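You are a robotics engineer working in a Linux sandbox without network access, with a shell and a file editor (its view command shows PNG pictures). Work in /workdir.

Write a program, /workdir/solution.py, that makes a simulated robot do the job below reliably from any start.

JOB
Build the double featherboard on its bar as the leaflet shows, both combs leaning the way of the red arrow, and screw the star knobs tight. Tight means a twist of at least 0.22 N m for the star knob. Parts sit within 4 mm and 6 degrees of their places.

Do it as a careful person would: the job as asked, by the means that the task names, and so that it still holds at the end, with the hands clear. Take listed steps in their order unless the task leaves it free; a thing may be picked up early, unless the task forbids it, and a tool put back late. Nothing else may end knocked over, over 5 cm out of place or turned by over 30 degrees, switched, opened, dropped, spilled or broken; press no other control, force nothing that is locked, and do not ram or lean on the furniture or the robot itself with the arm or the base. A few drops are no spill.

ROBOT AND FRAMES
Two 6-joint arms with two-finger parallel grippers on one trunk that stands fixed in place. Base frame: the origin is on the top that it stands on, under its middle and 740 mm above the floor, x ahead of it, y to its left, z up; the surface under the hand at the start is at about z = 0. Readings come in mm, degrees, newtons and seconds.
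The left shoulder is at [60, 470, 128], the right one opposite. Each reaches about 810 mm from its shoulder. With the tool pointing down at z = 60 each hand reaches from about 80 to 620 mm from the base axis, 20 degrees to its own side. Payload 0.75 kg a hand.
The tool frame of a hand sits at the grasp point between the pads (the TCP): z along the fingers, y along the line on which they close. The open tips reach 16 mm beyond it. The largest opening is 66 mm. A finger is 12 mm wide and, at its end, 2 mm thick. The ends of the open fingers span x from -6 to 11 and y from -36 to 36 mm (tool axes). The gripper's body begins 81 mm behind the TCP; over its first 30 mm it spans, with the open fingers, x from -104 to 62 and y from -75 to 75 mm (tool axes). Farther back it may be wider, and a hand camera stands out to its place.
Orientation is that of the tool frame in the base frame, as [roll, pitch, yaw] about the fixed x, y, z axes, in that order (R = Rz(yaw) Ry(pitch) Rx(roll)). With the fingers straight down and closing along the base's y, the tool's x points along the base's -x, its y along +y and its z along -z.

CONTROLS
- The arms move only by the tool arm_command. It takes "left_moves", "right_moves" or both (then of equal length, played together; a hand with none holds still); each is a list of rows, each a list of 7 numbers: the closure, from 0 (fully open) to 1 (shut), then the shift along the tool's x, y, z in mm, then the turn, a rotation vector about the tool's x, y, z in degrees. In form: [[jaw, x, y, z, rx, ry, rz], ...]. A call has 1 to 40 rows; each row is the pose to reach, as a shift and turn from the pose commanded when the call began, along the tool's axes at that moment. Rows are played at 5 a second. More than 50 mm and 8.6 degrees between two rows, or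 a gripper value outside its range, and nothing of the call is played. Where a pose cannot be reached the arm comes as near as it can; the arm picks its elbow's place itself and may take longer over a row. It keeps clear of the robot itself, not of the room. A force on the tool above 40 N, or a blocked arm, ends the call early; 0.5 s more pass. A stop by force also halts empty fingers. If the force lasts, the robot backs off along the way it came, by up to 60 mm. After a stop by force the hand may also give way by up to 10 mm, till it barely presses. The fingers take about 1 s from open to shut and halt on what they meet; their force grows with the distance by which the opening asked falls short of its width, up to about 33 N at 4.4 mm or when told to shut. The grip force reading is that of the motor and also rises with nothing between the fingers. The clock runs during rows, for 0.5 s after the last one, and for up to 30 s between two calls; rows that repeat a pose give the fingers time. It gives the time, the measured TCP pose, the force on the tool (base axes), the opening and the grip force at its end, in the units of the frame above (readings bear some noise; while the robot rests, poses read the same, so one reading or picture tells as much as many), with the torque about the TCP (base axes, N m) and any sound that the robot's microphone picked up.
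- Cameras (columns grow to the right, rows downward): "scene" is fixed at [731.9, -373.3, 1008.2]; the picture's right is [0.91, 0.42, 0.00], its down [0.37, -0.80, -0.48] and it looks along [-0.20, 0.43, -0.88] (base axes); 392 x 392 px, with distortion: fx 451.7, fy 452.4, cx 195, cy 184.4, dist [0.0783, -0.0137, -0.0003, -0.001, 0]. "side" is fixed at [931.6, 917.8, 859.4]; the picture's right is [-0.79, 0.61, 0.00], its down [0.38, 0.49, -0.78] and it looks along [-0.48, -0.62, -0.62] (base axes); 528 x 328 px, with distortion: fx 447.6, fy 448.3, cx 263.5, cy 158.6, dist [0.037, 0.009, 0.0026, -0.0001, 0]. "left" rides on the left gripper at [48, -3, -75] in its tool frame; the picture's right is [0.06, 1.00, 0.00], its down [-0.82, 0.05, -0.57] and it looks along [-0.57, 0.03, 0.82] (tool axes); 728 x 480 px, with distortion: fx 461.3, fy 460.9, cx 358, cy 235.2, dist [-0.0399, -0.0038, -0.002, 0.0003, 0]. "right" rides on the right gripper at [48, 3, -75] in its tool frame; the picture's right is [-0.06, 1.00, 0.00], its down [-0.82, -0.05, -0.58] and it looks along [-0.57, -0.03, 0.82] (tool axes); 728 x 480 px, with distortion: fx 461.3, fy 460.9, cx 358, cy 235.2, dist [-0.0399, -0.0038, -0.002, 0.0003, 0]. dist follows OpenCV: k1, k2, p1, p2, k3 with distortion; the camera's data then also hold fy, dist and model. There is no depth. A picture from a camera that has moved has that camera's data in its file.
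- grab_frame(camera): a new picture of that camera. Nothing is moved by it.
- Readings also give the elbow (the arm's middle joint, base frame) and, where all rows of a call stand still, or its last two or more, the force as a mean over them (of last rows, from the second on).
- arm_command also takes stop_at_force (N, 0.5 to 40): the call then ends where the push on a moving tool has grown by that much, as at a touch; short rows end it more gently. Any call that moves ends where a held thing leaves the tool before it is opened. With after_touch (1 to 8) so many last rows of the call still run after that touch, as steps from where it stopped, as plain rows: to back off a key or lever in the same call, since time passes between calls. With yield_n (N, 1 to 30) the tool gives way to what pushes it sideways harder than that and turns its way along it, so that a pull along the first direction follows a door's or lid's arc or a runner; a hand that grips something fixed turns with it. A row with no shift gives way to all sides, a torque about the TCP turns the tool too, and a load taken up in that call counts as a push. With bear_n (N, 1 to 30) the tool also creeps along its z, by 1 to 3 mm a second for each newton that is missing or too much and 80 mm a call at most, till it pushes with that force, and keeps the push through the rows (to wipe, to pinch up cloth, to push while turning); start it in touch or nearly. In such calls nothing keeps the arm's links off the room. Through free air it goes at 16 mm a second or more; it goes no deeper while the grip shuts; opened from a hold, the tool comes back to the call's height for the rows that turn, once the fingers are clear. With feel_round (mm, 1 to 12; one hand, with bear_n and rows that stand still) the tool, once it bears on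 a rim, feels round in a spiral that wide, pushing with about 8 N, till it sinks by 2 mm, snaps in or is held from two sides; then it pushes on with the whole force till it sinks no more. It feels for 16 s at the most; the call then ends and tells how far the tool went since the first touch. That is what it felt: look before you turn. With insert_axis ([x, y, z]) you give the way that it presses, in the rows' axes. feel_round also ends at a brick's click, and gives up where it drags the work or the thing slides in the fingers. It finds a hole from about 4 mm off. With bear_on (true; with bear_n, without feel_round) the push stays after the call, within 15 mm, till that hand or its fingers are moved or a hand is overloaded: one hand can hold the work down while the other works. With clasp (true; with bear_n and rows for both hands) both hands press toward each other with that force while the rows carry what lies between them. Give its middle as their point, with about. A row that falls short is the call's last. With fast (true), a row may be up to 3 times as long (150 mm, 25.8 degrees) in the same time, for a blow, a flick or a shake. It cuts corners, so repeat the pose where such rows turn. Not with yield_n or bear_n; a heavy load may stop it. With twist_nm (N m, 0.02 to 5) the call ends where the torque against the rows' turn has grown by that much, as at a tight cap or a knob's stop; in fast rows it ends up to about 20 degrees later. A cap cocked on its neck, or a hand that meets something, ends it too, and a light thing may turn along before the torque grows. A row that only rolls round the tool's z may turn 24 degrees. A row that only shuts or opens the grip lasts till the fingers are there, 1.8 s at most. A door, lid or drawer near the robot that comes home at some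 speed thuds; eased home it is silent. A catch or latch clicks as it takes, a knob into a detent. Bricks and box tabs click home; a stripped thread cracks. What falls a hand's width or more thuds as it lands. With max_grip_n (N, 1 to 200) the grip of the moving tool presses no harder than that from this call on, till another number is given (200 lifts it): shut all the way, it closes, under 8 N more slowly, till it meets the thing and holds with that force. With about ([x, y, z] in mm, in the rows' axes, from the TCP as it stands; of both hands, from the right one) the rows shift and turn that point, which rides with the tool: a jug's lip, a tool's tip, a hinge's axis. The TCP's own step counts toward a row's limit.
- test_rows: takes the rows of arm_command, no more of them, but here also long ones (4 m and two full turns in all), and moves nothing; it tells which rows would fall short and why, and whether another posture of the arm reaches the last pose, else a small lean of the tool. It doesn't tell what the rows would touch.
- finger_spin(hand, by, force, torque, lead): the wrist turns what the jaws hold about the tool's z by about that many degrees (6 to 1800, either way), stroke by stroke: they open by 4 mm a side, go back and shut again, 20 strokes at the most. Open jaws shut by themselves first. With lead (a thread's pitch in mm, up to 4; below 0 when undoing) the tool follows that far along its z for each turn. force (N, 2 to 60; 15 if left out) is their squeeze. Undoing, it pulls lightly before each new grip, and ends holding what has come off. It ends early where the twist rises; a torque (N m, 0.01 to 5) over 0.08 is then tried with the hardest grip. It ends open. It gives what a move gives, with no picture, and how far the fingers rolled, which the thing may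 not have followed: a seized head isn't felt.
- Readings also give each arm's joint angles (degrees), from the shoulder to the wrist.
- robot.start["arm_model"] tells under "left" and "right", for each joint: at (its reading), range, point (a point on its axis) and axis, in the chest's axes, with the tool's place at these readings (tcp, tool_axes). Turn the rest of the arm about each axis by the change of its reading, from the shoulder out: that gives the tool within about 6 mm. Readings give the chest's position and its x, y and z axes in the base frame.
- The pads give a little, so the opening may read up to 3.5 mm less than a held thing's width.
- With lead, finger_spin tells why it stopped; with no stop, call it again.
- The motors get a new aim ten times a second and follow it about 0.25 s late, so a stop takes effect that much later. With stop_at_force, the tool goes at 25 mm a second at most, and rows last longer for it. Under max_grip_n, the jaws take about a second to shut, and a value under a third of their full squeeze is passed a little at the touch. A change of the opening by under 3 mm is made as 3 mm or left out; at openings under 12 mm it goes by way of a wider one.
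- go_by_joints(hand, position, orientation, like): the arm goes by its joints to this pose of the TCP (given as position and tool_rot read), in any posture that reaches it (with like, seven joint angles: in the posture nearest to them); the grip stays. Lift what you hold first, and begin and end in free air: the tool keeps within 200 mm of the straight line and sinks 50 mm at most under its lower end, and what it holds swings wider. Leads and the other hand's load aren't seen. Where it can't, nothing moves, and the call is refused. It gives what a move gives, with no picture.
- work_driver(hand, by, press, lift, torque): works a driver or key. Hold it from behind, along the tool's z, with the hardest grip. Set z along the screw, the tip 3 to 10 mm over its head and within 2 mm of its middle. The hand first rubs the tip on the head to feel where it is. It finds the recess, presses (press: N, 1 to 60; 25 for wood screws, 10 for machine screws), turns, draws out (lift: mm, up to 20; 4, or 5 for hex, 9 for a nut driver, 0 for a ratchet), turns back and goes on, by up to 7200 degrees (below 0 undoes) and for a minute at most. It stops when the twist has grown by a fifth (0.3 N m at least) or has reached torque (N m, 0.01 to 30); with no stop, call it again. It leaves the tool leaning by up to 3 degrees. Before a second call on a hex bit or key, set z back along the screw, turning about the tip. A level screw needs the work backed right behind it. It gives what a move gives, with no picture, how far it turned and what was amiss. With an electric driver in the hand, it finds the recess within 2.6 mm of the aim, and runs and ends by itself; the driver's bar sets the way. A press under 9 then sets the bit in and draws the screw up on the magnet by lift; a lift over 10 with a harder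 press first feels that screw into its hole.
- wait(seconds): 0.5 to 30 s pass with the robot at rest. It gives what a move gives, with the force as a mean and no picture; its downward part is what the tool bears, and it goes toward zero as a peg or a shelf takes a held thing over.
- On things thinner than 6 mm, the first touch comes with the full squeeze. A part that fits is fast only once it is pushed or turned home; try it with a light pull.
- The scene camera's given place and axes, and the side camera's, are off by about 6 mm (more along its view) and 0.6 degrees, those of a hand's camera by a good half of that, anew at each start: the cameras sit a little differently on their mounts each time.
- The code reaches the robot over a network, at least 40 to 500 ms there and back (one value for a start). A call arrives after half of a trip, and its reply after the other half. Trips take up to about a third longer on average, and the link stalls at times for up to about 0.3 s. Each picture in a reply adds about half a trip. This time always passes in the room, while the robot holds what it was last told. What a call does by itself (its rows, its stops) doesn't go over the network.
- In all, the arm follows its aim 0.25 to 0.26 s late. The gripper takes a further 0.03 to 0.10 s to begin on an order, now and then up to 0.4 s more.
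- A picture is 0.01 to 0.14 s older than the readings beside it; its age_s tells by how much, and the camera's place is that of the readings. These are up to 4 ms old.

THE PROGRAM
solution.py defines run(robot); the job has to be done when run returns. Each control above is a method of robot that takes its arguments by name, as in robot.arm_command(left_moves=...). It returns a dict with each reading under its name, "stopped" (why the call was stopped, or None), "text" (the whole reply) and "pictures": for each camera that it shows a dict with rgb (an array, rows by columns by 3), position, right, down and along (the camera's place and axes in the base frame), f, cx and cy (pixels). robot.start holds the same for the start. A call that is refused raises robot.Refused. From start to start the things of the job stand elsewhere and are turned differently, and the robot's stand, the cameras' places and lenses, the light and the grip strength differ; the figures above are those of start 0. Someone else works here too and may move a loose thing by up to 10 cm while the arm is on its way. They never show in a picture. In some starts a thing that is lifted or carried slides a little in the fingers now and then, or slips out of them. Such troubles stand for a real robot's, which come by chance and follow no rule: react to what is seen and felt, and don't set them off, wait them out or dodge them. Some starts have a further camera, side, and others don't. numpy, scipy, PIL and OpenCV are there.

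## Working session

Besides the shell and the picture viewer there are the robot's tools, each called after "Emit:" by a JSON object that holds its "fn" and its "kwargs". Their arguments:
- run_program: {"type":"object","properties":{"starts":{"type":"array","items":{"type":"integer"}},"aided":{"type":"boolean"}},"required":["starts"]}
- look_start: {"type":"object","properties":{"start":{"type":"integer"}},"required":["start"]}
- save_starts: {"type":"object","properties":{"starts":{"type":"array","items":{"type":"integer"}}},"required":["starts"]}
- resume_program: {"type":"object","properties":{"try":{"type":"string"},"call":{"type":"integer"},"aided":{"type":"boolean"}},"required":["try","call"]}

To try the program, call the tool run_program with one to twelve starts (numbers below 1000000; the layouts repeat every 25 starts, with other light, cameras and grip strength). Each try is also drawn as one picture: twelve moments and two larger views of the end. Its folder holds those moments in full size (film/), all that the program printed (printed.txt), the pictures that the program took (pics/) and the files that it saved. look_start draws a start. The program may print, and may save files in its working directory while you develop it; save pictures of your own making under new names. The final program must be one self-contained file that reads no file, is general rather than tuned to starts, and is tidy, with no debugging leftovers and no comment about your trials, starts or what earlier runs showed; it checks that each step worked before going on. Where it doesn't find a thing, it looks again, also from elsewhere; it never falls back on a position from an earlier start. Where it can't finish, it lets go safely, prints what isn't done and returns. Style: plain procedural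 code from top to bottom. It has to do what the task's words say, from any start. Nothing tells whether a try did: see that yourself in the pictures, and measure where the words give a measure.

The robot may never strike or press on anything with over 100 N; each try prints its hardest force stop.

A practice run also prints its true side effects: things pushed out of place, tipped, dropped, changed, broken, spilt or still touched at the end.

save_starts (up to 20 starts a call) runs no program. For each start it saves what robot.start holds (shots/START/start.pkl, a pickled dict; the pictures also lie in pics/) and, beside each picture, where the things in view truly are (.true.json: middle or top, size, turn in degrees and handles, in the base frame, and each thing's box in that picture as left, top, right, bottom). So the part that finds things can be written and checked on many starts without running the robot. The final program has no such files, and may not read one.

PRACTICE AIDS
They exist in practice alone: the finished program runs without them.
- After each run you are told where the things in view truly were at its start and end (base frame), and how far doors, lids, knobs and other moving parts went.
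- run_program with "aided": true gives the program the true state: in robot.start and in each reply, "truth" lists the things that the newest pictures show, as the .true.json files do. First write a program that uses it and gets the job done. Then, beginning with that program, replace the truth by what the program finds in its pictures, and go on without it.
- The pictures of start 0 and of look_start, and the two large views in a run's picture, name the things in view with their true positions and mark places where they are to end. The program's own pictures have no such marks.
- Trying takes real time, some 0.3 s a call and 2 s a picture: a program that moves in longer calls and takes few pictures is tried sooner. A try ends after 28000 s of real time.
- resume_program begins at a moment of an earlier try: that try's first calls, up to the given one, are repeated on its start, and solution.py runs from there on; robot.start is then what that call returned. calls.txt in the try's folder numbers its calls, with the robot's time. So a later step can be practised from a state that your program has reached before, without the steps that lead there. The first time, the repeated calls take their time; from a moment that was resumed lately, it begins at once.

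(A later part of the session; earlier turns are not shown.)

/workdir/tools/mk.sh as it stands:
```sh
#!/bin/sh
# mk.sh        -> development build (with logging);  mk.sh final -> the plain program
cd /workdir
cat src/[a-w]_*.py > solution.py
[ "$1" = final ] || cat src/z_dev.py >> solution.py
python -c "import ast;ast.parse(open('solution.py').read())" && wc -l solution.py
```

```bash
cd /workdir; cat src/f_plan.py src/g_look.py
```

```text
# ---------------------------------------------------------------- planning

# Height of the grip over a part's foot, its depth in the fingers, the opening, and the width read when held.
GRIP = {"comb": (12, 9, 66, 57.0), "spacer": (12, 9, 42, 26.8), "washer": (1.5, 9, 38, 22.6), "knob": (16, 5, 52, 35.5)}
ANY_SPIN = range(0, 360, 15)
SPINS = {"comb": [0], "spacer": ANY_SPIN, "washer": ANY_SPIN, "knob": range(0, 360, 72)}
BACK_OFF, HOVER, PINCH = 52, 30, 3
HOPELESS = 1000


def wire(*boxes, step=14):
    return np.vstack([along(b, step)[:, :3] for b in boxes] + list(boxes))


HAND_BODY = wire(box(-19, 19, -75, 75, -75), box(-19, 19, -75, 75, -100), box(40, 62, -14, 14, -73),
                 box(40, 62, -14, 14, -93), box(-105, -62, -23, 23, -95), box(-122, -80, -23, 23, -140))
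FINGER = wire(*[box(-x, x, 0, y, z) for z, x, y in ((16, 5.5, 2), (8, 8, 5), (-2, 12, 10), (-14, 16, 15),
                                                    (-29, 21, 21), (-45, 27, 30), (-60, 19, 45))], step=9)
FACETS = np.vstack([circle(np.cos(a), np.sin(a), n=12) @ rot((0, 0, 15)) for a in np.radians([0, 30, 60])] + [UP])


def obstacles(things):
    """Planes that enclose each of these things; the bar's pieces count singly."""
    walls = []
    for thing in things:
        pieces, normals = [solid for _, solid in SOLIDS[thing["kind"]]], FACETS @ thing["pose"][:3, :3].T
        for piece in pieces if thing["kind"] == "bar" else [np.vstack(pieces)]:
            walls.append(np.c_[normals, -(apply(thing["pose"], piece) @ normals.T).max(0)])
    return np.float32(walls).transpose(1, 0, 2).reshape(-1, 4)


def distances(points, walls):
    over = walls[:, :3] @ np.float32(points).T + walls[:, 3:]
    return over.reshape(len(FACETS), -1, len(points)).max(0).min(0)


def outline(kind):
    """Points all over a part's outside."""
    if kind == "comb":
        return wire(box(-70, 70, -29, 29, 0), box(-70, 70, -10, 10, 0), box(-70, 70, -29, 29, 18), step=10)
    radius, height = {"spacer": (14, 18), "washer": (12, 3), "knob": (20, 22)}[kind]
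    return np.vstack([circle(radius, 0, n=12), circle(radius, height, n=12), [[0, 0, 0]]])


def room(hand, q, opening, walls, load=None):
    """How much room is left round the fingers and their load, and round the rest of the arm."""
    arm = ARM[hand]
    q = q + arm["error"][:6]
    elbow, wrist, T = links(hand, q)
    upper = rot((0, 0, q[0])) @ rot((0, q[1], 0))[:, 2] * arm["lengths"][0]
    share, tips = np.linspace(0, 1, 17)[:, None], FINGER + [0, opening / 2, 0]
    tips = [tips, tips * [1, -1, 1]] + ([apply(load["pose"], outline(load["kind"]))] if load else [])
    pieces = [(apply(T, np.vstack(tips)), 0), (apply(T, HAND_BODY), 3), (arm["shoulder"] + upper * share, 28),
              (elbow + (wrist - elbow) * share, 48), (apply(T, np.outer([-170, -145, -120], UP)), 42)]
    points = apply(foot_shift(hand, arm["error"]), np.vstack([p for p, _ in pieces]))
    gaps = np.minimum(distances(points, walls), points[:, 2] - MAT_TOP)
    gaps = [part.min() - r for part, (_, r) in zip(np.split(gaps, np.cumsum([len(p) for p, _ in pieces])), pieces)]
    return gaps[0], min(gaps[1:])


def posture_cost(hand, q):
    span = np.linalg.norm(links(hand, q)[1] - ARM[hand]["shoulder"])
    if not (250 < span < 602 and abs(q[0]) < 100 and q[1] < 69.6 and abs(q[3]) < 80 and 8 < q[4] < 120 and abs(q[5]) < 165):
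        return np.inf
    return (2 * ramp(span, 560, 594) + 4 * ramp(span, 594, 602) + abs(q[3]) / 60 + abs(q[5]) / 120
            + ramp(q[4], 25, 8) + ramp(q[4], 95, 120))


def cost_of(hand, poses, opening, walls, gap=2):
    """How awkward these tool poses are; infinite if one is out of reach or too near something."""
    qs = [joints_for_true(hand, T) for T in poses]
    cost, tight = max(posture_cost(hand, q) for q in qs), 0
    for q in qs if cost < np.inf else []:
        at_tips, spare = room(hand, q, opening, walls)
        if at_tips < gap or spare < 0:
            return np.inf
        tight = max(tight, ramp(at_tips, gap + 8, gap) + 4 * ramp(spare, 30, 0) ** 2)
    return cost + tight


def lies_flat(kind, P):
    """Whether this is a washer with no peg under it, which only the very tips of the fingers can pinch."""
    return kind == "washer" and abs(P[2, 3] - PEG_TOP) > 2.5


def grip_pose(kind, lean, side=1, flat=False):
    """The tool's pose in a part's frame; side -1 comes from the opposite direction."""
    if flat:
        return leaning((np.interp(lean, (0, 20, 55), (-5.5, -1.5, 1)), 0, PINCH), 0, lean) @ frame((-5.5, 0, -16))
    stretch = ramp(lean, 45, 56) * (kind == "knob")
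    height, depth = GRIP[kind][0] + 1.5 * stretch, GRIP[kind][1] + 6 * stretch
    point = {"comb": (-15 * side, 0, height), "knob": (0, 1.4, height)}.get(kind, (0, 0, height))
    return leaning(point, 90 - 90 * side, lean) @ frame((0, 0, -depth))


def grips(kind):
    """Every (hand, lean, side) that could hold a part, with its cost."""
    return {(hand, lean, side): abs(lean - 25) / 15 + 2 * ramp(lean, 35, 50) * (kind == "washer")
            for hand in HANDS for lean in (*range(0, 51, 5), 53, 56, 58, 60)
            for side in ((1, -1) if kind in ("comb", "knob") else (1,))}


def backed(T, by=BACK_OFF):
    return T @ frame((0, 0, -by))


def on_mat(T):
    return [T, backed(T, 25), backed(T), raised(T, 25)]


def on_studs(seat):
    lift = of_kind("bar")[0]["pose"][2, 3] + STUD_TOP + HOVER - seat[2, 3]
    return lambda T: [T, backed(T, 25), backed(T), raised(T, lift)]


def options_at(kind, P, spins, walls, way, keys):
    """For those of the grips that work on a part at P: the cost, and the part's pose after the best spin."""
    found = {}
    for hand, lean, side in keys:
        G, out = grip_pose(kind, lean, side, way is on_mat and lies_flat(kind, P)), P[:3, 3] - ARM[hand]["shoulder"]
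        poses = [A for A in turned(P, spins) if side * A[:3, 0] @ out > -0.3 * np.linalg.norm(out) or lean < 20]
        ranked = sorted([(posture_cost(hand, joints_for_true(hand, A @ G)), k) for k, A in enumerate(poses)])
        best = np.inf, P
        for lowest, k in ranked:
            if lowest + 1 < best[0]:
                cost = cost_of(hand, way(poses[k] @ G), GRIP[kind][2], walls)
                if cost < best[0] and cost_of(hand, [poses[k] @ G], GRIP[kind][3], walls, 0) < np.inf:
                    best = cost, poses[k]
        if best[0] < np.inf:
            found[hand, lean, side] = best
    return found


def free_spots(kind, near, walls):
    """Poses on the mat at which a part would lie well clear of the rest, the nearest first."""
    mat, points = of_kind("mat")[0]["pose"], outline(kind)
    for p in sorted(mat_points(40), key=lambda p: np.linalg.norm(p - near)):
        for yaw in range(0, 360, 30) if kind == "comb" else (0,):
            P = frame(p, (0, 0, yaw))
            inside = (np.abs(apply(inverse(mat) @ P, points)[:, :2]) < [410, 150]).all()
            if inside and distances(apply(P, points), walls).min() > 25:
                yield P


def stopover(kind, takes, gives, near, walls):
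    """A spot on the mat to which one grip can bring a part and from which another takes it on."""
    base, free, plans = grips(kind), [0] if kind == "comb" else ANY_SPIN, []
    firsts, lasts = [[key for hand in HANDS for side in (1, -1) for key in
                      sorted([k for k in o if k[::2] == (hand, side)], key=lambda k: base[k] + o[k][0])[:3]]
                     for o in (takes, gives)]
    for P in free_spots(kind, near, walls):
        for key, (cost, to) in options_at(kind, P, free, walls, on_mat, firsts).items():
            for last, (more, _) in options_at(kind, to, SPINS[kind], walls, on_mat, lasts).items():
                plans.append((4 + 0.5 * (takes[key][0] + cost) + base[last] + more + gives[last][0], key, to))
        if len(plans) > 60:
            break
    return plans


def plan_move(kind, things, places):
    """Which of the parts to take to which of the places, with which grip, and whether by way of the mat."""
    base, free, bar = grips(kind), [0] if kind == "comb" else ANY_SPIN, bar_pose()
    takes = [options_at(kind, t["pose"], SPINS[kind], obstacles(others(t)), on_mat, base) for t in things]
    if kind == "knob" and not any(takes):
        takes = [options_at(kind, t["pose"], range(0, 360, 9), obstacles(others(t)), on_mat, base) for t in things]
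    walls = obstacles([other for other in others(None) if all(other is not t for t in things)])
    gives = [options_at(kind, bar @ S, free, walls, on_studs(bar @ S), base) for S in places]
    pairs = {(i, j): min([(base[key] + take[key][0] + give[key][0], key, give[key][1]) for key in take if key in give]
                         + [(HOPELESS, (), None)]) for i, take in enumerate(takes) for j, give in enumerate(gives)}
    # The more awkward knob goes first, since a knob on its stud leaves the hands less room.
    first = 0.99 if kind == "knob" and all(takes) else 1.01
    i, j = min(pairs, key=lambda a: first * pairs[a][0]
               + min([pairs[b][0] for b in pairs if a[0] != b[0] and a[1] != b[1]], default=0))
    (cost, key, to), thing, place = pairs[i, j], things[i], places[j]
    if cost > 11 and takes[i] and gives[j]:
        near = 0.7 * thing["pose"][:3, 3] + 0.3 * to_bar(place)[:3, 3]
        for plan in stopover(kind, takes[i], gives[j], near, obstacles(others(thing))):
            if plan[0] < cost:
                (cost, key, to), place = plan, None
    if cost == HOPELESS:
        raise RuntimeError(f"no grip brings a {kind} to its place")
    return {"thing": thing, "hand": key[0], "grip": grip_pose(kind, *key[1:], lies_flat(kind, thing["pose"])),
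            "place": place, "cost": cost, "spin": inverse(thing["pose"]) @ takes[i][key][1], "to": inverse(bar) @ to}


def to_bar(S):
    """A pose given in the bar's frame, in the base frame."""
    return bar_pose() @ S


def knob_grip(foot, heading, lean, side):
    """Tool pose on a knob whose lobe stands to the left of the heading (side 1) or to its right."""
    return frame(foot, (0, 0, heading)) @ frame((1.2, 0, 0), (0, 0, 90 - 90 * side)) @ grip_pose("knob", lean, side)


def plan_strokes(knob):
    """The hand, lean, last heading and length of the strokes that best turn a knob on its stud."""
    walls, plans, foot = obstacles(others(knob)), [], knob["pose"][:3, 3]
    for hand in HANDS:
        headings = bearing(foot - ARM[hand]["shoulder"]) + np.arange(-108, 109, 12)
        for lean in range(10, 51, 5):
            poses = [knob_grip(foot, heading, lean, 1) for heading in headings]
            costs = [cost_of(hand, [raised(T, -4), backed(T)], GRIP["knob"][2], walls, 0) for T in poses]
            plans += [(abs(lean - 22) / 15 + max(costs[k:k + n + 1]) + 2.5 * (n == 3), hand, lean, headings[k], 12 * n)
                      for n in (3, 6) for k in range(len(headings) - n)]
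    if min(plans)[0] == np.inf:
        raise RuntimeError("no hand can turn a knob")
    return min(plans)[1:]


# ---------------------------------------------------------------- getting about and looking

LIFTS = sorted([(a, b) for a in (0, 5, 10, 18, 30) for b in (0, 5, 10, 18, 30)], key=sum)
# Views that show each arm's errors: the thing, the distance, and the hand's turn, lean and roll.
SURVEY = [("comb", 380, 0, 0, 0), ("comb", 240, 0, 0, 70), ("comb", 240, 0, 0, -70), ("spacer", 220, 35, 25, 0),
          ("washer", 220, -35, 25, 0), ("knob", 230, 0, 0, 0), ("bar", 340, 0, 0, 0), ("bar", 260, -35, 25, 0),
          ("bar", 260, 35, 25, 0), ("bar", 260, 0, 10, 60), ("bar", 260, 0, 10, -60)]


def travel(robot, hand, q):
    """Swing to joint angles q, lifting the arm on the way as far as the things below it need."""
    if np.abs(q - ARM[hand]["goal"]).max() < 0.5:
        return
    arm, walls, ways = ARM[hand], obstacles(others(None)), []
    for first, last in LIFTS:
        stops = [arm["goal"], arm["goal"] - np.eye(6)[1] * first, q - np.eye(6)[1] * last, q]
        legs = [joint_line(a, b) for a, b in zip(stops, stops[1:])]
        way = np.array([arm["goal"]] + sum(legs, []))
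        gaps = np.array([room(hand, p, max(arm["width"], 66 * (1 - arm["jaw"])), walls, arm["load"]) for p in way])
        gone = 1.5 * np.r_[0, np.abs(np.diff(way, axis=0))[:, :3].sum(1).cumsum()][:, None]
        wanted = np.minimum(25, np.minimum(gaps[0] + gone, gaps[-1] + gone[-1] - gone))
        ways.append(((wanted - gaps).max(), legs))
        if ways[-1][0] < 2:
            break
    for leg in min(ways, key=lambda way: way[0])[1]:
        follow(robot, hand, leg)


def parked(hand):
    side = 1 if hand == "left" else -1
    return joints_for(hand, leaning((280, 560 * side, 280), 20 * side, 0))


def park(robot, hand):
    travel(robot, hand, parked(hand))


def go(robot, hand, T, opening):
    park(robot, HANDS[1 - HANDS.index(hand)])
    ARM[hand]["jaw"] = 1 - opening / 66
    travel(robot, hand, joints_for_true(hand, T))


def look(robot, hand):
    stay(robot, hand)
    pic = hand_picture(hand, robot.grab_frame(camera=hand)["pictures"][hand])
    sight_all(pic)
    return pic


def look_at(robot, hand, p, far, turn=0, lean=0, roll=0):
    """Take a hand picture of a point, leaning further as the reach needs; None if it is out of reach."""
    walls, heading = obstacles(others(None)), bearing(p - ARM[hand]["shoulder"]) + turn
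    for more in range(0, 50, 5):
        T = leaning(p, heading, lean + more, roll) @ frame((0.36 * far - 48, 0, 75 - 0.933 * far))
        if cost_of(hand, [T], 66, walls, 30) < 4.5:
            go(robot, hand, T, 66)
            return look(robot, hand)
    return None


def nearest_first(p):
    return sorted(HANDS, key=lambda hand: np.linalg.norm(p - ARM[hand]["shoulder"]))


def visit(robot, thing):
    """Look at a thing from one side after another, and round about, until it is seen."""
    p = thing["pose"][:3, 3]
    near, far = nearest_first(p)
    for hand, *view in ((near, 260), (near, 300, 30, 15), (far, 260), (near, 300, -30, 15)):
        pic = look_at(robot, hand, p, *view)
        if pic and (shows(pic, thing) or "place" not in thing and sight(pic, thing, 120)):
            return True
    return False


def look_from_afar(robot, camera):
    for hand in HANDS:
        park(robot, hand)
    if camera in robot.start["pictures"]:
        take_stock(robot.grab_frame(camera=camera)["pictures"][camera])


def sweep(robot, kind):
    """Search the whole mat with the hand cameras for one more part of a kind."""
    for turn in (0, 30):
        for x in (-280, -90, 90, 280):
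            p = apply(of_kind("mat")[0]["pose"], (x, 0, 0))
            pic = look_at(robot, nearest_first(p)[0], p, 360, turn)
            for height in [MAT_TOP, PEG_TOP if kind == "washer" else MAT_TOP, MAT_TOP] if pic else []:
                thing = add_from(pic, kind, height)
                if thing and sight(pic, thing) and visit(robot, thing):
                    return
                if thing:
                    thing["kind"] = "blot"


def find(robot, kind):
    """See to it that the map holds every part of a kind, each one seen by a hand camera."""
    for source in ("scene", "side", "hands", "hands", None):
        for thing in of_kind(kind):
            if "view" not in thing and not visit(robot, thing):
                thing["kind"] = "blot"
        if len(of_kind(kind)) == STOCK[kind]:
            break
        if source == "hands":
            sweep(robot, kind)
        elif source:
            look_from_afar(robot, source)
    for blot in of_kind("blot"):
        forget(blot)
    if len(of_kind(kind)) < STOCK[kind]:
        raise RuntimeError(f"a {kind} is not to be found")


def survey(robot):
    """Find the things, and learn from pictures of them where the hands truly are."""
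    for camera in ("scene", "side", "scene"):
        if len(THINGS) < sum(STOCK.values()):
            look_from_afar(robot, camera)
    if not all(of_kind(kind) for kind in ("mat", "leaflet", "bar")):
        raise RuntimeError("the mat, the leaflet or the bar is not to be found")
    for hand in HANDS:
        for kind, *view in SURVEY:
            places = [thing["pose"][:3, 3] + 10 * UP for thing in of_kind(kind) or of_kind("bar")]
            look_at(robot, hand, min(places, key=lambda p: np.linalg.norm(p - ARM[hand]["shoulder"])), *view)
    for kind in ("bar", "comb", "spacer", "washer", "knob"):
        find(robot, kind)
```

```bash
cd /workdir; cat src/h_job.py src/z_dev.py
```

```text
# ---------------------------------------------------------------- handling parts

# The leaflet's steps: the kind, the height of its foot over the mat, and the height at which it is let go.
STEPS = [("comb", 9.6, 9.6), ("spacer", 27.6, 27.6), ("comb", 45.6, 45.6), ("washer", 63.6, 74.5), ("knob", 74, 74)]
NUDGES = [(0, 0), (0, 0), (2, 0), (-2, 0), (0, 2), (0, -2), (2, 2), (-2, -2), (2, -2), (-2, 2), (4, 0), (-4, 0)]


def in_bar(T):
    return inverse(bar_pose()) @ T


def holds(hand, kind):
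    return abs(ARM[hand]["width"] - GRIP[kind][3]) < 3


def load_pose(hand):
    return where(hand) @ ARM[hand]["load"]["pose"]


def check_load(robot, hand):
    """Measure how the part lies in the fingers."""
    pic, load = look(robot, hand), ARM[hand]["load"]
    if not holds(hand, load["kind"]):
        raise RuntimeError(f"a {load['kind']} has left the fingers")
    tool, hiding = true_pose(hand, pic["view"]["q"]), [] if load["kind"] == "washer" else pic["fingers"][:2]
    starts = [tool @ frame((x, 0, z)) @ load["pose"] for x, z in grid(range(-9, 10, 3), range(-6, 7, 3))]
    starts += [tool @ load["pose"] @ frame(turn=(0, tilt, 0)) for tilt in (-12, 12, -24, 24)]
    fit = best_fit(pic, load["kind"], starts, [3, 1, 3, 1, 5, 1.5], cover(dict(pic, fingers=hiding), of_kind("bar")))
    if fit["share"] > 0.5 and abs(gap_between(tool @ load["pose"], fit["pose"])[1]) < 3.5:
        load["pose"] = inverse(tool) @ fit["pose"]
    return pic


def close_in(robot, hand, T):
    """Bring the open fingers down along the tool onto a grip; gives the offset in the aim."""
    ARM[hand]["engaged"] = True
    offset = creep(robot, hand, [backed(T, by) for by in (44, 40, 36, 32, 28)], np.zeros(3))
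    for by in (26, 24, 22):
        if abs(gap_between(T, where(hand))[1]) > 1:
            offset = creep(robot, hand, [backed(T, by)], offset)
    for by, allowed in ((20, 0), (16, 0), (12, 0), (8, 0), (4, 0), (0, 2), (0, 2), (0, 2.5), (0, 3), (0, 3.5)):
        offset = creep(robot, hand, [backed(T, by)], offset)
        miss = gap_between(backed(T, by), where(hand))[:3]
        if np.linalg.norm(miss) < allowed:
            return offset
        if miss[2] < -5 or np.linalg.norm(miss) > 9:
            break
    raise RuntimeError("something keeps the fingers from a grip")


def pick_up(robot, plan):
    """Take the part as planned; tells False if it is no longer where the plan has it."""
    hand, thing, kind = plan["hand"], plan["thing"], plan["thing"]["kind"]
    planned = thing["pose"] @ plan["spin"] @ plan["grip"]
    go(robot, hand, backed(planned), GRIP[kind][2])
    if not shows(look(robot, hand), thing) and not visit(robot, thing):
        forget(thing)
        return False
    P = thing["pose"] @ plan["spin"]
    if np.abs(gap_between(planned, P @ plan["grip"])).max() > 5:
        return False
    go(robot, hand, backed(planned), GRIP[kind][2])
    close_in(robot, hand, P @ plan["grip"])
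    if lies_flat(kind, P):
        glide(robot, hand, raised(goal(hand), -PINCH - 3), 2)
    set_jaw(robot, hand, 0, 5)
    if not holds(hand, kind):
        raise RuntimeError(f"the fingers have missed a {kind}")
    nominal = inverse(plan["grip"])
    slid = gap_between(nominal, inverse(where(hand)) @ P) * [1, 0, 1, 0, 1, 0]
    ARM[hand]["load"] = {"kind": kind, "pose": moved_by(nominal, slid)}
    forget(thing)
    if kind == "washer" and not lies_flat(kind, P):
        add("peg", frame((*P[:2, 3], MAT_TOP)), np.ones(6))
    glide(robot, hand, raised(goal(hand), 25), 5)
    check_load(robot, hand)
    return True


def let_go(robot, hand, opening):
    """Open the fingers and draw them back along the tool."""
    set_jaw(robot, hand, opening)
    ARM[hand]["load"], T = None, goal(hand)
    glide(robot, hand, backed(T, 20), 5)
    glide(robot, hand, backed(T))
    ARM[hand]["engaged"] = False


def set_down(robot, hand, P):
    """Lay the held part on the mat, or as near to it as the fingertips allow."""
    load = ARM[hand]["load"]
    P = raised(P, max(0, -apply(inverse(load["pose"]), FINGER)[:, 2].min()))
    go(robot, hand, raised(P, 25) @ inverse(load["pose"]), 0)
    check_load(robot, hand)
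    poses = [raised(P, z) @ inverse(load["pose"]) for z in (20, 16, 12, 8, 4, 1, -1)]
    creep(robot, hand, poses, np.zeros(3), load["pose"][:3, 3])
    at = load_pose(hand)
    let_go(robot, hand, GRIP[load["kind"]][2])
    add(load["kind"], frame((*at[:2, 3], MAT_TOP), (0, 0, bearing(at[:3, 0]))), [2, 2, 0.3, 0.1, 0.1, 3])
    look(robot, hand)


def holding_at(hand, S, z):
    """Tool pose that holds the part at pose S in the bar's frame, but at height z."""
    return to_bar(raised(S, z - S[2, 3])) @ inverse(ARM[hand]["load"]["pose"])


def stir(robot, hand, T, radius):
    """Rub round in two small circles, so that a chamfer can catch."""
    ring = [shifted(T, rot((0, 0, a))[:, 0] * radius) for a in range(60, 721, 60)]
    follow(robot, hand, [joints_for_true(hand, A) for A in ring + [raised(T, -1)]])


def find_studs(robot, hand, S):
    """Lower the held part onto the tips of the studs; gives the aim's offset if it has gone on, else None."""
    point = ARM[hand]["load"]["pose"][:3, 3]
    offset = creep(robot, hand, [holding_at(hand, S, STUD_TOP + z) for z in (24, 20, 16)], np.zeros(3), point)
    sight_tip(check_load(robot, hand))
    point = ARM[hand]["load"]["pose"][:3, 3]
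    offset = creep(robot, hand, [holding_at(hand, S, STUD_TOP + z) for z in (12, 9, 6, 3)], offset, point)
    for depth, radius in ((1, 0), (5, 0), (7, 0), (8, 2), (9, 3.5)):
        T = holding_at(hand, S, STUD_TOP - depth)
        if radius:
            stir(robot, hand, shifted(T, offset), radius)
        else:
            glide(robot, hand, shifted(T, offset), 2)
        if in_bar(load_pose(hand))[2, 3] < STUD_TOP - 3.5:
            check_load(robot, hand)
            return offset if in_bar(load_pose(hand))[2, 3] < STUD_TOP - 2.5 else None
        offset = offset + 0.5 * (apply(T, point) - apply(where(hand), point)) * [1, 1, 0]
    return None


def slide_on(robot, hand, S):
    """Slide the held part over the studs down to pose S in the bar's frame."""
    go(robot, hand, holding_at(hand, S, STUD_TOP + HOVER), 0)
    check_load(robot, hand)
    for nudge in NUDGES:
        offset = find_studs(robot, hand, shifted(S, (*nudge, 0)))
        if offset is not None:
            break
        glide(robot, hand, raised(goal(hand), 33), 4)
    else:
        raise RuntimeError(f"a {ARM[hand]['load']['kind']} does not go onto the studs")
    T = shifted(holding_at(hand, S, S[2, 3] - 1), offset)
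    glide(robot, hand, T, 3)
    for depth in (3, 6):
        if in_bar(load_pose(hand))[2, 3] > S[2, 3] + 2:
            stir(robot, hand, raised(T, -depth), 1.5)


def sits(robot, kind, place, height, yaw=0, hand=None):
    """Whether the pictures show a part in this place, where the map then holds it."""
    P = to_bar(frame((*place[:2, 3], height), (0, 0, yaw)))
    thing = add(kind, P, [0.6, 1.2, 0.3, 0.2, 0.2, 1.5] if kind == "comb" else [0.5, 0.5, 1, 0.5, 0.5, 4 if hand else 20])
    thing["place"] = place
    seen = hand and shows(look(robot, hand), thing) or visit(robot, thing)
    if seen and np.abs(gap_between(P, thing["pose"])[:3]).max() < 3:
        return True
    forget(thing)
    return False


def move_part(robot, kind, places, height):
    """Take a loose part to one of the places, or to a spot on the way there."""
    plan = plan_move(kind, loose(kind), places)
    hand = plan["hand"]
    if not pick_up(robot, plan):
        return
    if plan["place"] is None:
        set_down(robot, hand, to_bar(plan["to"]))
        return
    slide_on(robot, hand, plan["to"])
    yaw = bearing(in_bar(load_pose(hand))[:3, 0])
    let_go(robot, hand, GRIP[kind][2])
    if not sits(robot, kind, plan["place"], height, yaw, hand):
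        raise RuntimeError(f"a {kind} does not sit in its place")


def recover(robot):
    """Leave both hands empty and clear of the work."""
    for hand in HANDS:
        arm = ARM[hand]
        if arm["load"] and holds(hand, arm["load"]["kind"]):
            kind, walls, G = arm["load"]["kind"], obstacles(others(None)), inverse(arm["load"]["pose"])
            glide(robot, hand, raised(goal(hand), max(0, STUD_TOP + HOVER - in_bar(load_pose(hand))[2, 3])), 4)
            for spot in free_spots(kind, load_pose(hand)[:3, 3], walls):
                cost, P = min([(cost_of(hand, on_mat(raised(A, 10) @ G), GRIP[kind][2], walls), A)
                               for A in turned(spot, [0] if kind == "comb" else ANY_SPIN)], key=lambda o: o[0])
                if cost < 5:
                    set_down(robot, hand, P)
                    break
        elif arm["engaged"]:
            arm["goal"] = arm["q"]
            let_go(robot, hand, np.clip(arm["width"] + 14, 40, 66))


# ---------------------------------------------------------------- screwing

KNOB_HOME, PITCH = 66.5, 1.25
# Torque in N m, beyond the joints' friction, that is aimed at, and that will do where the grip gives way.
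TIGHT, TIGHT_ENOUGH = 0.4, 0.3


def twist(hand, foot):
    """The torque, in N m, with which the hand turns clockwise about the upright through a point."""
    reply = ARM[hand]["reply"]
    return reply[hand + "_wrist_torque"][2] + np.cross(where(hand)[:3, 3] - foot, reply[hand + "_wrist_force"])[2] / 1000


def sweep_round(robot, hand, grip, a, b, step):
    """Carry the tool round the stud from heading a to heading b."""
    headings = np.linspace(a, b, int(np.ceil(abs(b - a) / step)) + 1)[1:]
    follow(robot, hand, [joints_for_true(hand, grip(heading)) for heading in headings])


def stroke(robot, hand, foot, grip, start, end, frictions):
    """Turn the gripped knob while feeling the torque; tells whether it has come tight."""
    heading, extra, peak, width = start, 0, 0, ARM[hand]["width"]
    near_home = in_bar(frame(foot))[2, 3] < KNOB_HOME + 2
    while heading > end:
        to = max(end, heading - (4 if extra > 0.1 else 18 if near_home else 80))
        sweep_round(robot, hand, grip, heading, to, 2 if extra > 0.1 else 7)
        heading, extra = to, twist(hand, foot) - np.median(frictions)
        peak = max(peak, extra)
        if extra < 0.1:
            frictions.append(twist(hand, foot))
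        if extra > TIGHT or peak > TIGHT_ENOUGH and (extra < peak - 0.08 or abs(ARM[hand]["width"] - width) > 1.5):
            return True
    return False


def turn_knob(robot, knob, hand, lean, end, length, frictions):
    """Give a knob up to eight strokes and let go; tells whether it has come tight."""
    opening, offset, tight = GRIP["knob"][2], None, False
    foot, yaw = np.r_[to_bar(knob["place"])[:2, 3], knob["pose"][2, 3]], bearing(knob["pose"][:3, 0])
    for _ in range(8):
        start = end + length + 6 - (end + length + 6 - yaw) % 36
        side = 1 if abs(wrap(start - yaw, 72)) < 18 else -1
        if offset is None:
            glide(robot, hand, backed(knob_grip(foot, start, lean, side)))
            offset = close_in(robot, hand, knob_grip(foot, start, lean, side)) * UP
        else:
            sweep_round(robot, hand, lambda h: knob_grip(foot + offset, h, lean, side), end, start, 7)
        set_jaw(robot, hand, 0)
        if not holds(hand, "knob"):
            break
        tight = stroke(robot, hand, foot, lambda h: knob_grip(foot + offset - 1.5 * UP, h, lean, side),
                       start, end, frictions)
        gone = wrap(start - bearing((where(hand) @ inverse(knob_grip(foot, 0, lean, side)))[:3, 0]))
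        yaw, foot = yaw - gone, foot - UP * PITCH * gone / 360
        put(knob, frame(foot, (0, 0, yaw)), [0.4, 0.4, 1, 0.5, 0.5, 4])
        if tight:
            break
        set_jaw(robot, hand, opening, 2)
    let_go(robot, hand, opening)
    return tight


def screw_tight(robot, knob):
    """Screw a knob down its stud until it is tight, and see that it has come home."""
    hand, lean, end, length = plan_strokes(knob)
    frictions, tight = [0.07] * 5, False
    go(robot, hand, backed(knob_grip(knob["pose"][:3, 3], end + length, lean, 1)), GRIP["knob"][2])
    for _ in range(20):
        if not shows(look(robot, hand), knob) or np.abs(in_bar(knob["pose"]) - knob["place"])[:2, 3].max() > 3:
            del knob["view"]
            raise RuntimeError("a knob is not to be seen on its stud")
        if tight and in_bar(knob["pose"])[2, 3] < KNOB_HOME + 1.5:
            knob["tight"] = True
            return
        tight = turn_knob(robot, knob, hand, lean, end, length, frictions)
    raise RuntimeError("a knob does not come home")


# ---------------------------------------------------------------- the job

def do_step(robot, kind, height, release):
    """Fit the one comb or the two other parts of a step; a knob is screwed tight at once."""
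    places = [frame((x, -SLOT_Y * (kind == "comb"), release)) for x in ((0,) if kind == "comb" else (STUD, -STUD))]
    upset, troubles = False, []
    for _ in range(24):
        try:
            if upset:
                recover(robot)
            empty = [S for S in places if not any(np.array_equal(thing.get("place"), S) for thing in of_kind(kind))]
            if upset and len(of_kind(kind)) < STOCK[kind]:
                empty = [S for S in empty if not sits(robot, kind, S, height)]
            upset = False
            find(robot, kind)
            slack = [knob for knob in of_kind("knob") if "place" in knob and "tight" not in knob]
            if slack:
                screw_tight(robot, slack[0])
            elif empty:
                move_part(robot, kind, empty, height)
            else:
                return
        except (RuntimeError, robot.Refused) as trouble:
            print("Trouble:", trouble)
            upset, troubles = True, troubles + [str(trouble)]
            if troubles.count(troubles[-1]) > 5:
                break
            for thing in loose(kind):
                thing.pop("view", None)
    raise RuntimeError(f"a {kind} could not be fitted")


def run(robot):
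    for store in (THINGS, MARKS, VIEWS):
        store.clear()
    DOUBT["all"] = np.diag(np.tile(ERROR_SIGMA, 2) ** 2)
    for hand in HANDS:
        set_up_arm(hand, robot.start)
    try:
        for hand in HANDS:
            anchor(robot, hand, parked(hand))
        survey(robot)
        for step in STEPS:
            do_step(robot, *step)
        print("The featherboard is built and both knobs are tight.")
    except (RuntimeError, robot.Refused) as trouble:
        print("Not done:", trouble)
    for _ in range(3):
        try:
            recover(robot)
            for hand in HANDS:
                park(robot, hand)
            return
        except (RuntimeError, robot.Refused) as trouble:
            print("Trouble in drawing the hands back:", trouble)


# ================================================================ development wrapper (not part of the final file)
import pickle, time, traceback
np.set_printoptions(precision=2, suppress=True, linewidth=220)
LOG, TAPE, NOW, REC = [], [], {"t": 0, "truth": []}, []
def say(*a):
    LOG.append("%6.1f #%d " % (NOW["t"], len(TAPE)) + " ".join(str(np.round(x, 2)) if isinstance(x, (float, np.floating)) else str(x) for x in a))
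class Tap:
    def __init__(s, r): s.r, s.start, s.Refused = r, r.start, r.Refused
    def __getattr__(s, name):
        def call(**k):
            try: out = getattr(s.r, name)(**k)
            except s.Refused as e:
                say("REFUSED", name, e); TAPE.append((name, k, e)); raise
            keep = dict(out)
            keep["pictures"] = {c: dict(p, rgb=cv2.imencode(".png", p["rgb"])[1]) for c, p in out.get("pictures", {}).items()}
            TAPE.append((name, k, keep)); NOW["t"] = out.get("time_s", NOW["t"])
            if "truth" in out: NOW["truth"] = out["truth"]
            if out.get("stopped"): say("STOPPED", out["stopped"])
            txt = out.get("text", "")
            for line in txt.splitlines():
                if any(w in line.lower() for w in ("sound", "heard", "short", "thud", "click")): say("TEXT", line[:200])
            return out
        return call
def hook(name, before=None, after=None):
    f = globals()[name]
    def g(*a, **k):
        if before: before(*a, **k)
        r = f(*a, **k)
        if after: after(r, *a, **k)
        return r
    globals()[name] = g
def rec(s):
    if REC: REC[-1].append(s)
def F(h): return np.array(ARM[h]["reply"][h + "_wrist_force"]).round(1)
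def sight_done(r, pic, t, *a):
    if len(REC[-1]) == 1: REC.pop()
    elif not r: REC[-1].append("X")
def flush(tag):
    say(tag, " | ".join(" ".join(r) for r in REC)); REC.clear()
def truth_gap(kind, P):
    names = {"comb": "featherboard"}
    ts = [t for t in NOW["truth"] if t["name"].endswith(names.get(kind, kind))]
    if not ts: return ""
    t = min(ts, key=lambda t: np.linalg.norm(np.array(t["centre"]) - P[:3, 3]))
    return "truth %s yaw %s tilt %s z %s" % (t["centre"], t["yaw"], t["tilt"], t["foot_top_z"])
hook("sight", lambda pic, t, *a: REC.append([t["kind"][:2] + ("*" if "place" in t else "")]), sight_done)
hook("by_colour", after=lambda r, *a: rec("c-" if r is None else "c+"))
hook("fit_edges", after=lambda r, *a: rec("f%.2f" % (r["share"] if r else -1)))
hook("surprise", after=lambda r, *a: rec("u%d" % r))
hook("sight_all", lambda pic: REC.clear(), lambda r, pic: flush("   look %s" % pic["view"]["hand"][0]))
hook("add_from", after=lambda r, pic, kind, h: say("  add_from", kind, None if r is None else (r["pose"][:3, 3].round(), round(bearing(r["pose"][:3, 0])))))
hook("plan_move", after=lambda p, kind, *a: say("PLAN", kind, p["hand"], "lean", round(np.degrees(np.arccos(-p["grip"][2, 2]))), "cost", p["cost"], "at", p["thing"]["pose"][:3, 3], "to", p["to"][:3, 3], "stop" * (p["place"] is None)))
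hook("plan_strokes", after=lambda p, k: say("STROKES", p))
hook("close_in", after=lambda r, robot, h, T: say("  close_in miss", (where(h) - T)[:3, 3], "offset", r, F(h)))
hook("set_jaw", after=lambda r, robot, h, o, *a: o == 0 and say("  shut", ARM[h]["width"], ARM[h]["reply"][h + "_grasp_force"], F(h)))
def load_before(robot, h): NOW["load"] = ARM[h]["load"]["pose"]
def look_after(r, robot, h): REC.clear(); REC.append(["load"])
hook("look", after=look_after)
def load_after(r, robot, h):
    shares = REC[-1][1:]; REC.clear()
    say("  load", gap_between(NOW["load"], ARM[h]["load"]["pose"]), shares[:2], len(shares), max(shares), "w", ARM[h]["width"], "in bar", in_bar(load_pose(h))[:3, 3], "tilt", rotvec(load_pose(h)[:3, :3] @ rot((0, 0, -bearing(load_pose(h)[:3, 0]))))[:2], truth_gap(ARM[h]["load"]["kind"], load_pose(h)))
hook("check_load", load_before, load_after)
def studs_before(robot, h, S): NOW["S"], NOW["trace"] = S, []
def follow_after(r, robot, h, qs):
    if NOW.get("S") is not None: NOW["trace"].append((in_bar(load_pose(h))[:3, 3] - [*NOW["S"][:2, 3], STUD_TOP]).round(1))
def studs_after(r, robot, h, S):
    say("  studs", r, *NOW["trace"][5:], F(h)); NOW["S"] = None
hook("follow", after=follow_after)
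hook("find_studs", studs_before, studs_after)
def tip_after(r, pic):
    say("  tip", of_kind("bar")[0].get("play"), len(REC[-1]) if REC else "", max(REC[-1]) if REC else ""); REC.clear()
hook("sight_tip", lambda pic: REC.append([""]), tip_after)
hook("slide_on", after=lambda r, robot, h, S: say("  down", (in_bar(load_pose(h)) - S)[:3, 3], F(h)))
hook("sits", after=lambda r, robot, *a: say("FITTED" if r else "NOTFITTED", THINGS[-1]["kind"], in_bar(THINGS[-1]["pose"])[:3, 3], bearing(in_bar(THINGS[-1]["pose"])[:3, 0]), truth_gap(THINGS[-1]["kind"], THINGS[-1]["pose"])))
def twist_after(r, h, foot):
    if NOW.get("tw") != len(TAPE): NOW.setdefault("M", []).append(round(r, 2))
    NOW["tw"] = len(TAPE)
hook("twist", after=twist_after)
def stroke_after(r, robot, h, foot, grip, a, b, idle):
    say("  stroke z", in_bar(frame(foot))[2, 3], round(a - b), "idle", np.median(idle), "M", *NOW.pop("M"), "w", ARM[h]["width"], "off", (where(h) - grip(b))[:3, 3], F(h), r)
hook("stroke", after=stroke_after)
hook("screw_tight", after=lambda r, robot, k: say("TIGHT", in_bar(k["pose"])[:3, 3], truth_gap("knob", k["pose"])))
hook("visit", lambda robot, t: say("  visit", t["kind"], t["pose"][:3, 3]), lambda r, robot, t: say("  visited", r, t["pose"][:3, 3], truth_gap(t["kind"], t["pose"]), REC))
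hook("sweep", lambda robot, k: say("  sweep", k))
hook("survey", after=lambda r, robot: [say("ERR", h, ARM[h]["error"], "\n     sd", np.sqrt(np.diag(DOUBT["all"]))[18 * k:18 * k + 18]) for k, h in enumerate(HANDS)] + [say("  map", t["kind"], t["pose"][:3, 3], bearing(t["pose"][:3, 0]), truth_gap(t["kind"], t["pose"])) for t in THINGS])
_print = print
def print(*a, **k):
    say("PRINT", *a); _print(*a, **k)
_run = run
def run(robot):
    t0 = time.process_time()
    try: _run(Tap(robot))
    except Exception: say(traceback.format_exc()); _print(traceback.format_exc()[-600:])
    say("END cpu", time.process_time() - t0)
    open("log.txt", "w").write("\n".join(LOG) + "\n")
    if not globals().get("REPLAY"): pickle.dump((dict(robot.start), TAPE), open("tape.pkl", "wb"))
```

```bash
cd /workdir; tools/mk.sh; cp -r src /tmp/src_ctx6; cat tools/tries.sh; cat tools/strokes.py; cat /tmp/t5.py
```

```text
1589 solution.py
for f in /workdir/runs/$1*; do echo $(basename $f) $(awk '/PLAN/{k=$4} / studs /{printf "%s%s ", substr(k,1,1), ($4=="None")?"-":"+"} /STOPPED/{printf "[slip %s] ",k} /missed/{printf "[miss] "} /  visit /{printf "(v%s) ",substr($4,1,2)} /  sweep /{printf "[sweep] "} /TEXT/{printf "[TEXT] "}' $f/log.txt); done
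import sys,glob,re,numpy as np
for f in sorted(sum([glob.glob(f'/workdir/runs/{p}*/log.txt') for p in sys.argv[1:]],[])):
    rows=[];out=[]
    def flush():
        if rows:
            a=np.array(rows); out.append('%s n%d w %.1f/%.1f fwd %.1f/%.1f side %.1f z %.1f pk %.2f'%(head,len(a),np.median(a[:,0]),a[:,0].min(),np.median(a[:,1]),a[:,1].min(),np.median(a[:,2]),np.median(a[:,3]),a[-1,4])); rows.clear()
    for l in open(f):
        m=re.search(r"STROKES \('(\w)\w+', (\d+), np.float64\((.*?)\), (\d+)",l)
        if m: h=np.radians(float(m[3])); head='%s%s %4d'%(m[1],m[2],float(m[3]))
        m=re.search(r"stroke z .* M (.*) w (\S+) off \[(.*?)\]",l)
        if m:
            o=np.array(m[3].split(),float); rows.append((float(m[2]),o[0]*np.cos(h)+o[1]*np.sin(h),-o[0]*np.sin(h)+o[1]*np.cos(h),o[2],max(map(float,m[1].split()))))
        if 'TIGHT' in l: flush()
    flush(); print(f.split('/')[-2].ljust(12),' | '.join(out))
import re,glob,numpy as np,sys,collections
np.set_printoptions(precision=2,suppress=True)
for pre in sys.argv[1:]:
    D=collections.defaultdict(list);Z=collections.defaultdict(list)
    for f in glob.glob(f'/workdir/runs/{pre}*/log.txt'):
        first=False
        for l in open(f):
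            m=re.search(r'PLAN (\w+) (\w+) lean (\d+)',l)
            if m: kind=m[1]; first=True
            m=re.search(r'  load \[(.*?)\]',l)
            if m and first: D[kind].append(np.array(m[1].split(),float)[[0,2]]); first=False
            if '  studs' in l:
                t=[np.array(a.split(),float) for a in re.findall(r'\[(.*?)\]',l)][:-1]
                if 'None' not in l: t=t[1:]
                if len(t)>5 and t[4][2]>-2: Z[kind].append(t[4][2])
    for k in D: print(pre,k,len(D[k]),np.median(D[k],0),np.std(D[k],0),'contact z',len(Z[k]),np.round(np.median(Z[k]),2),np.round(np.std(Z[k]),2))
```

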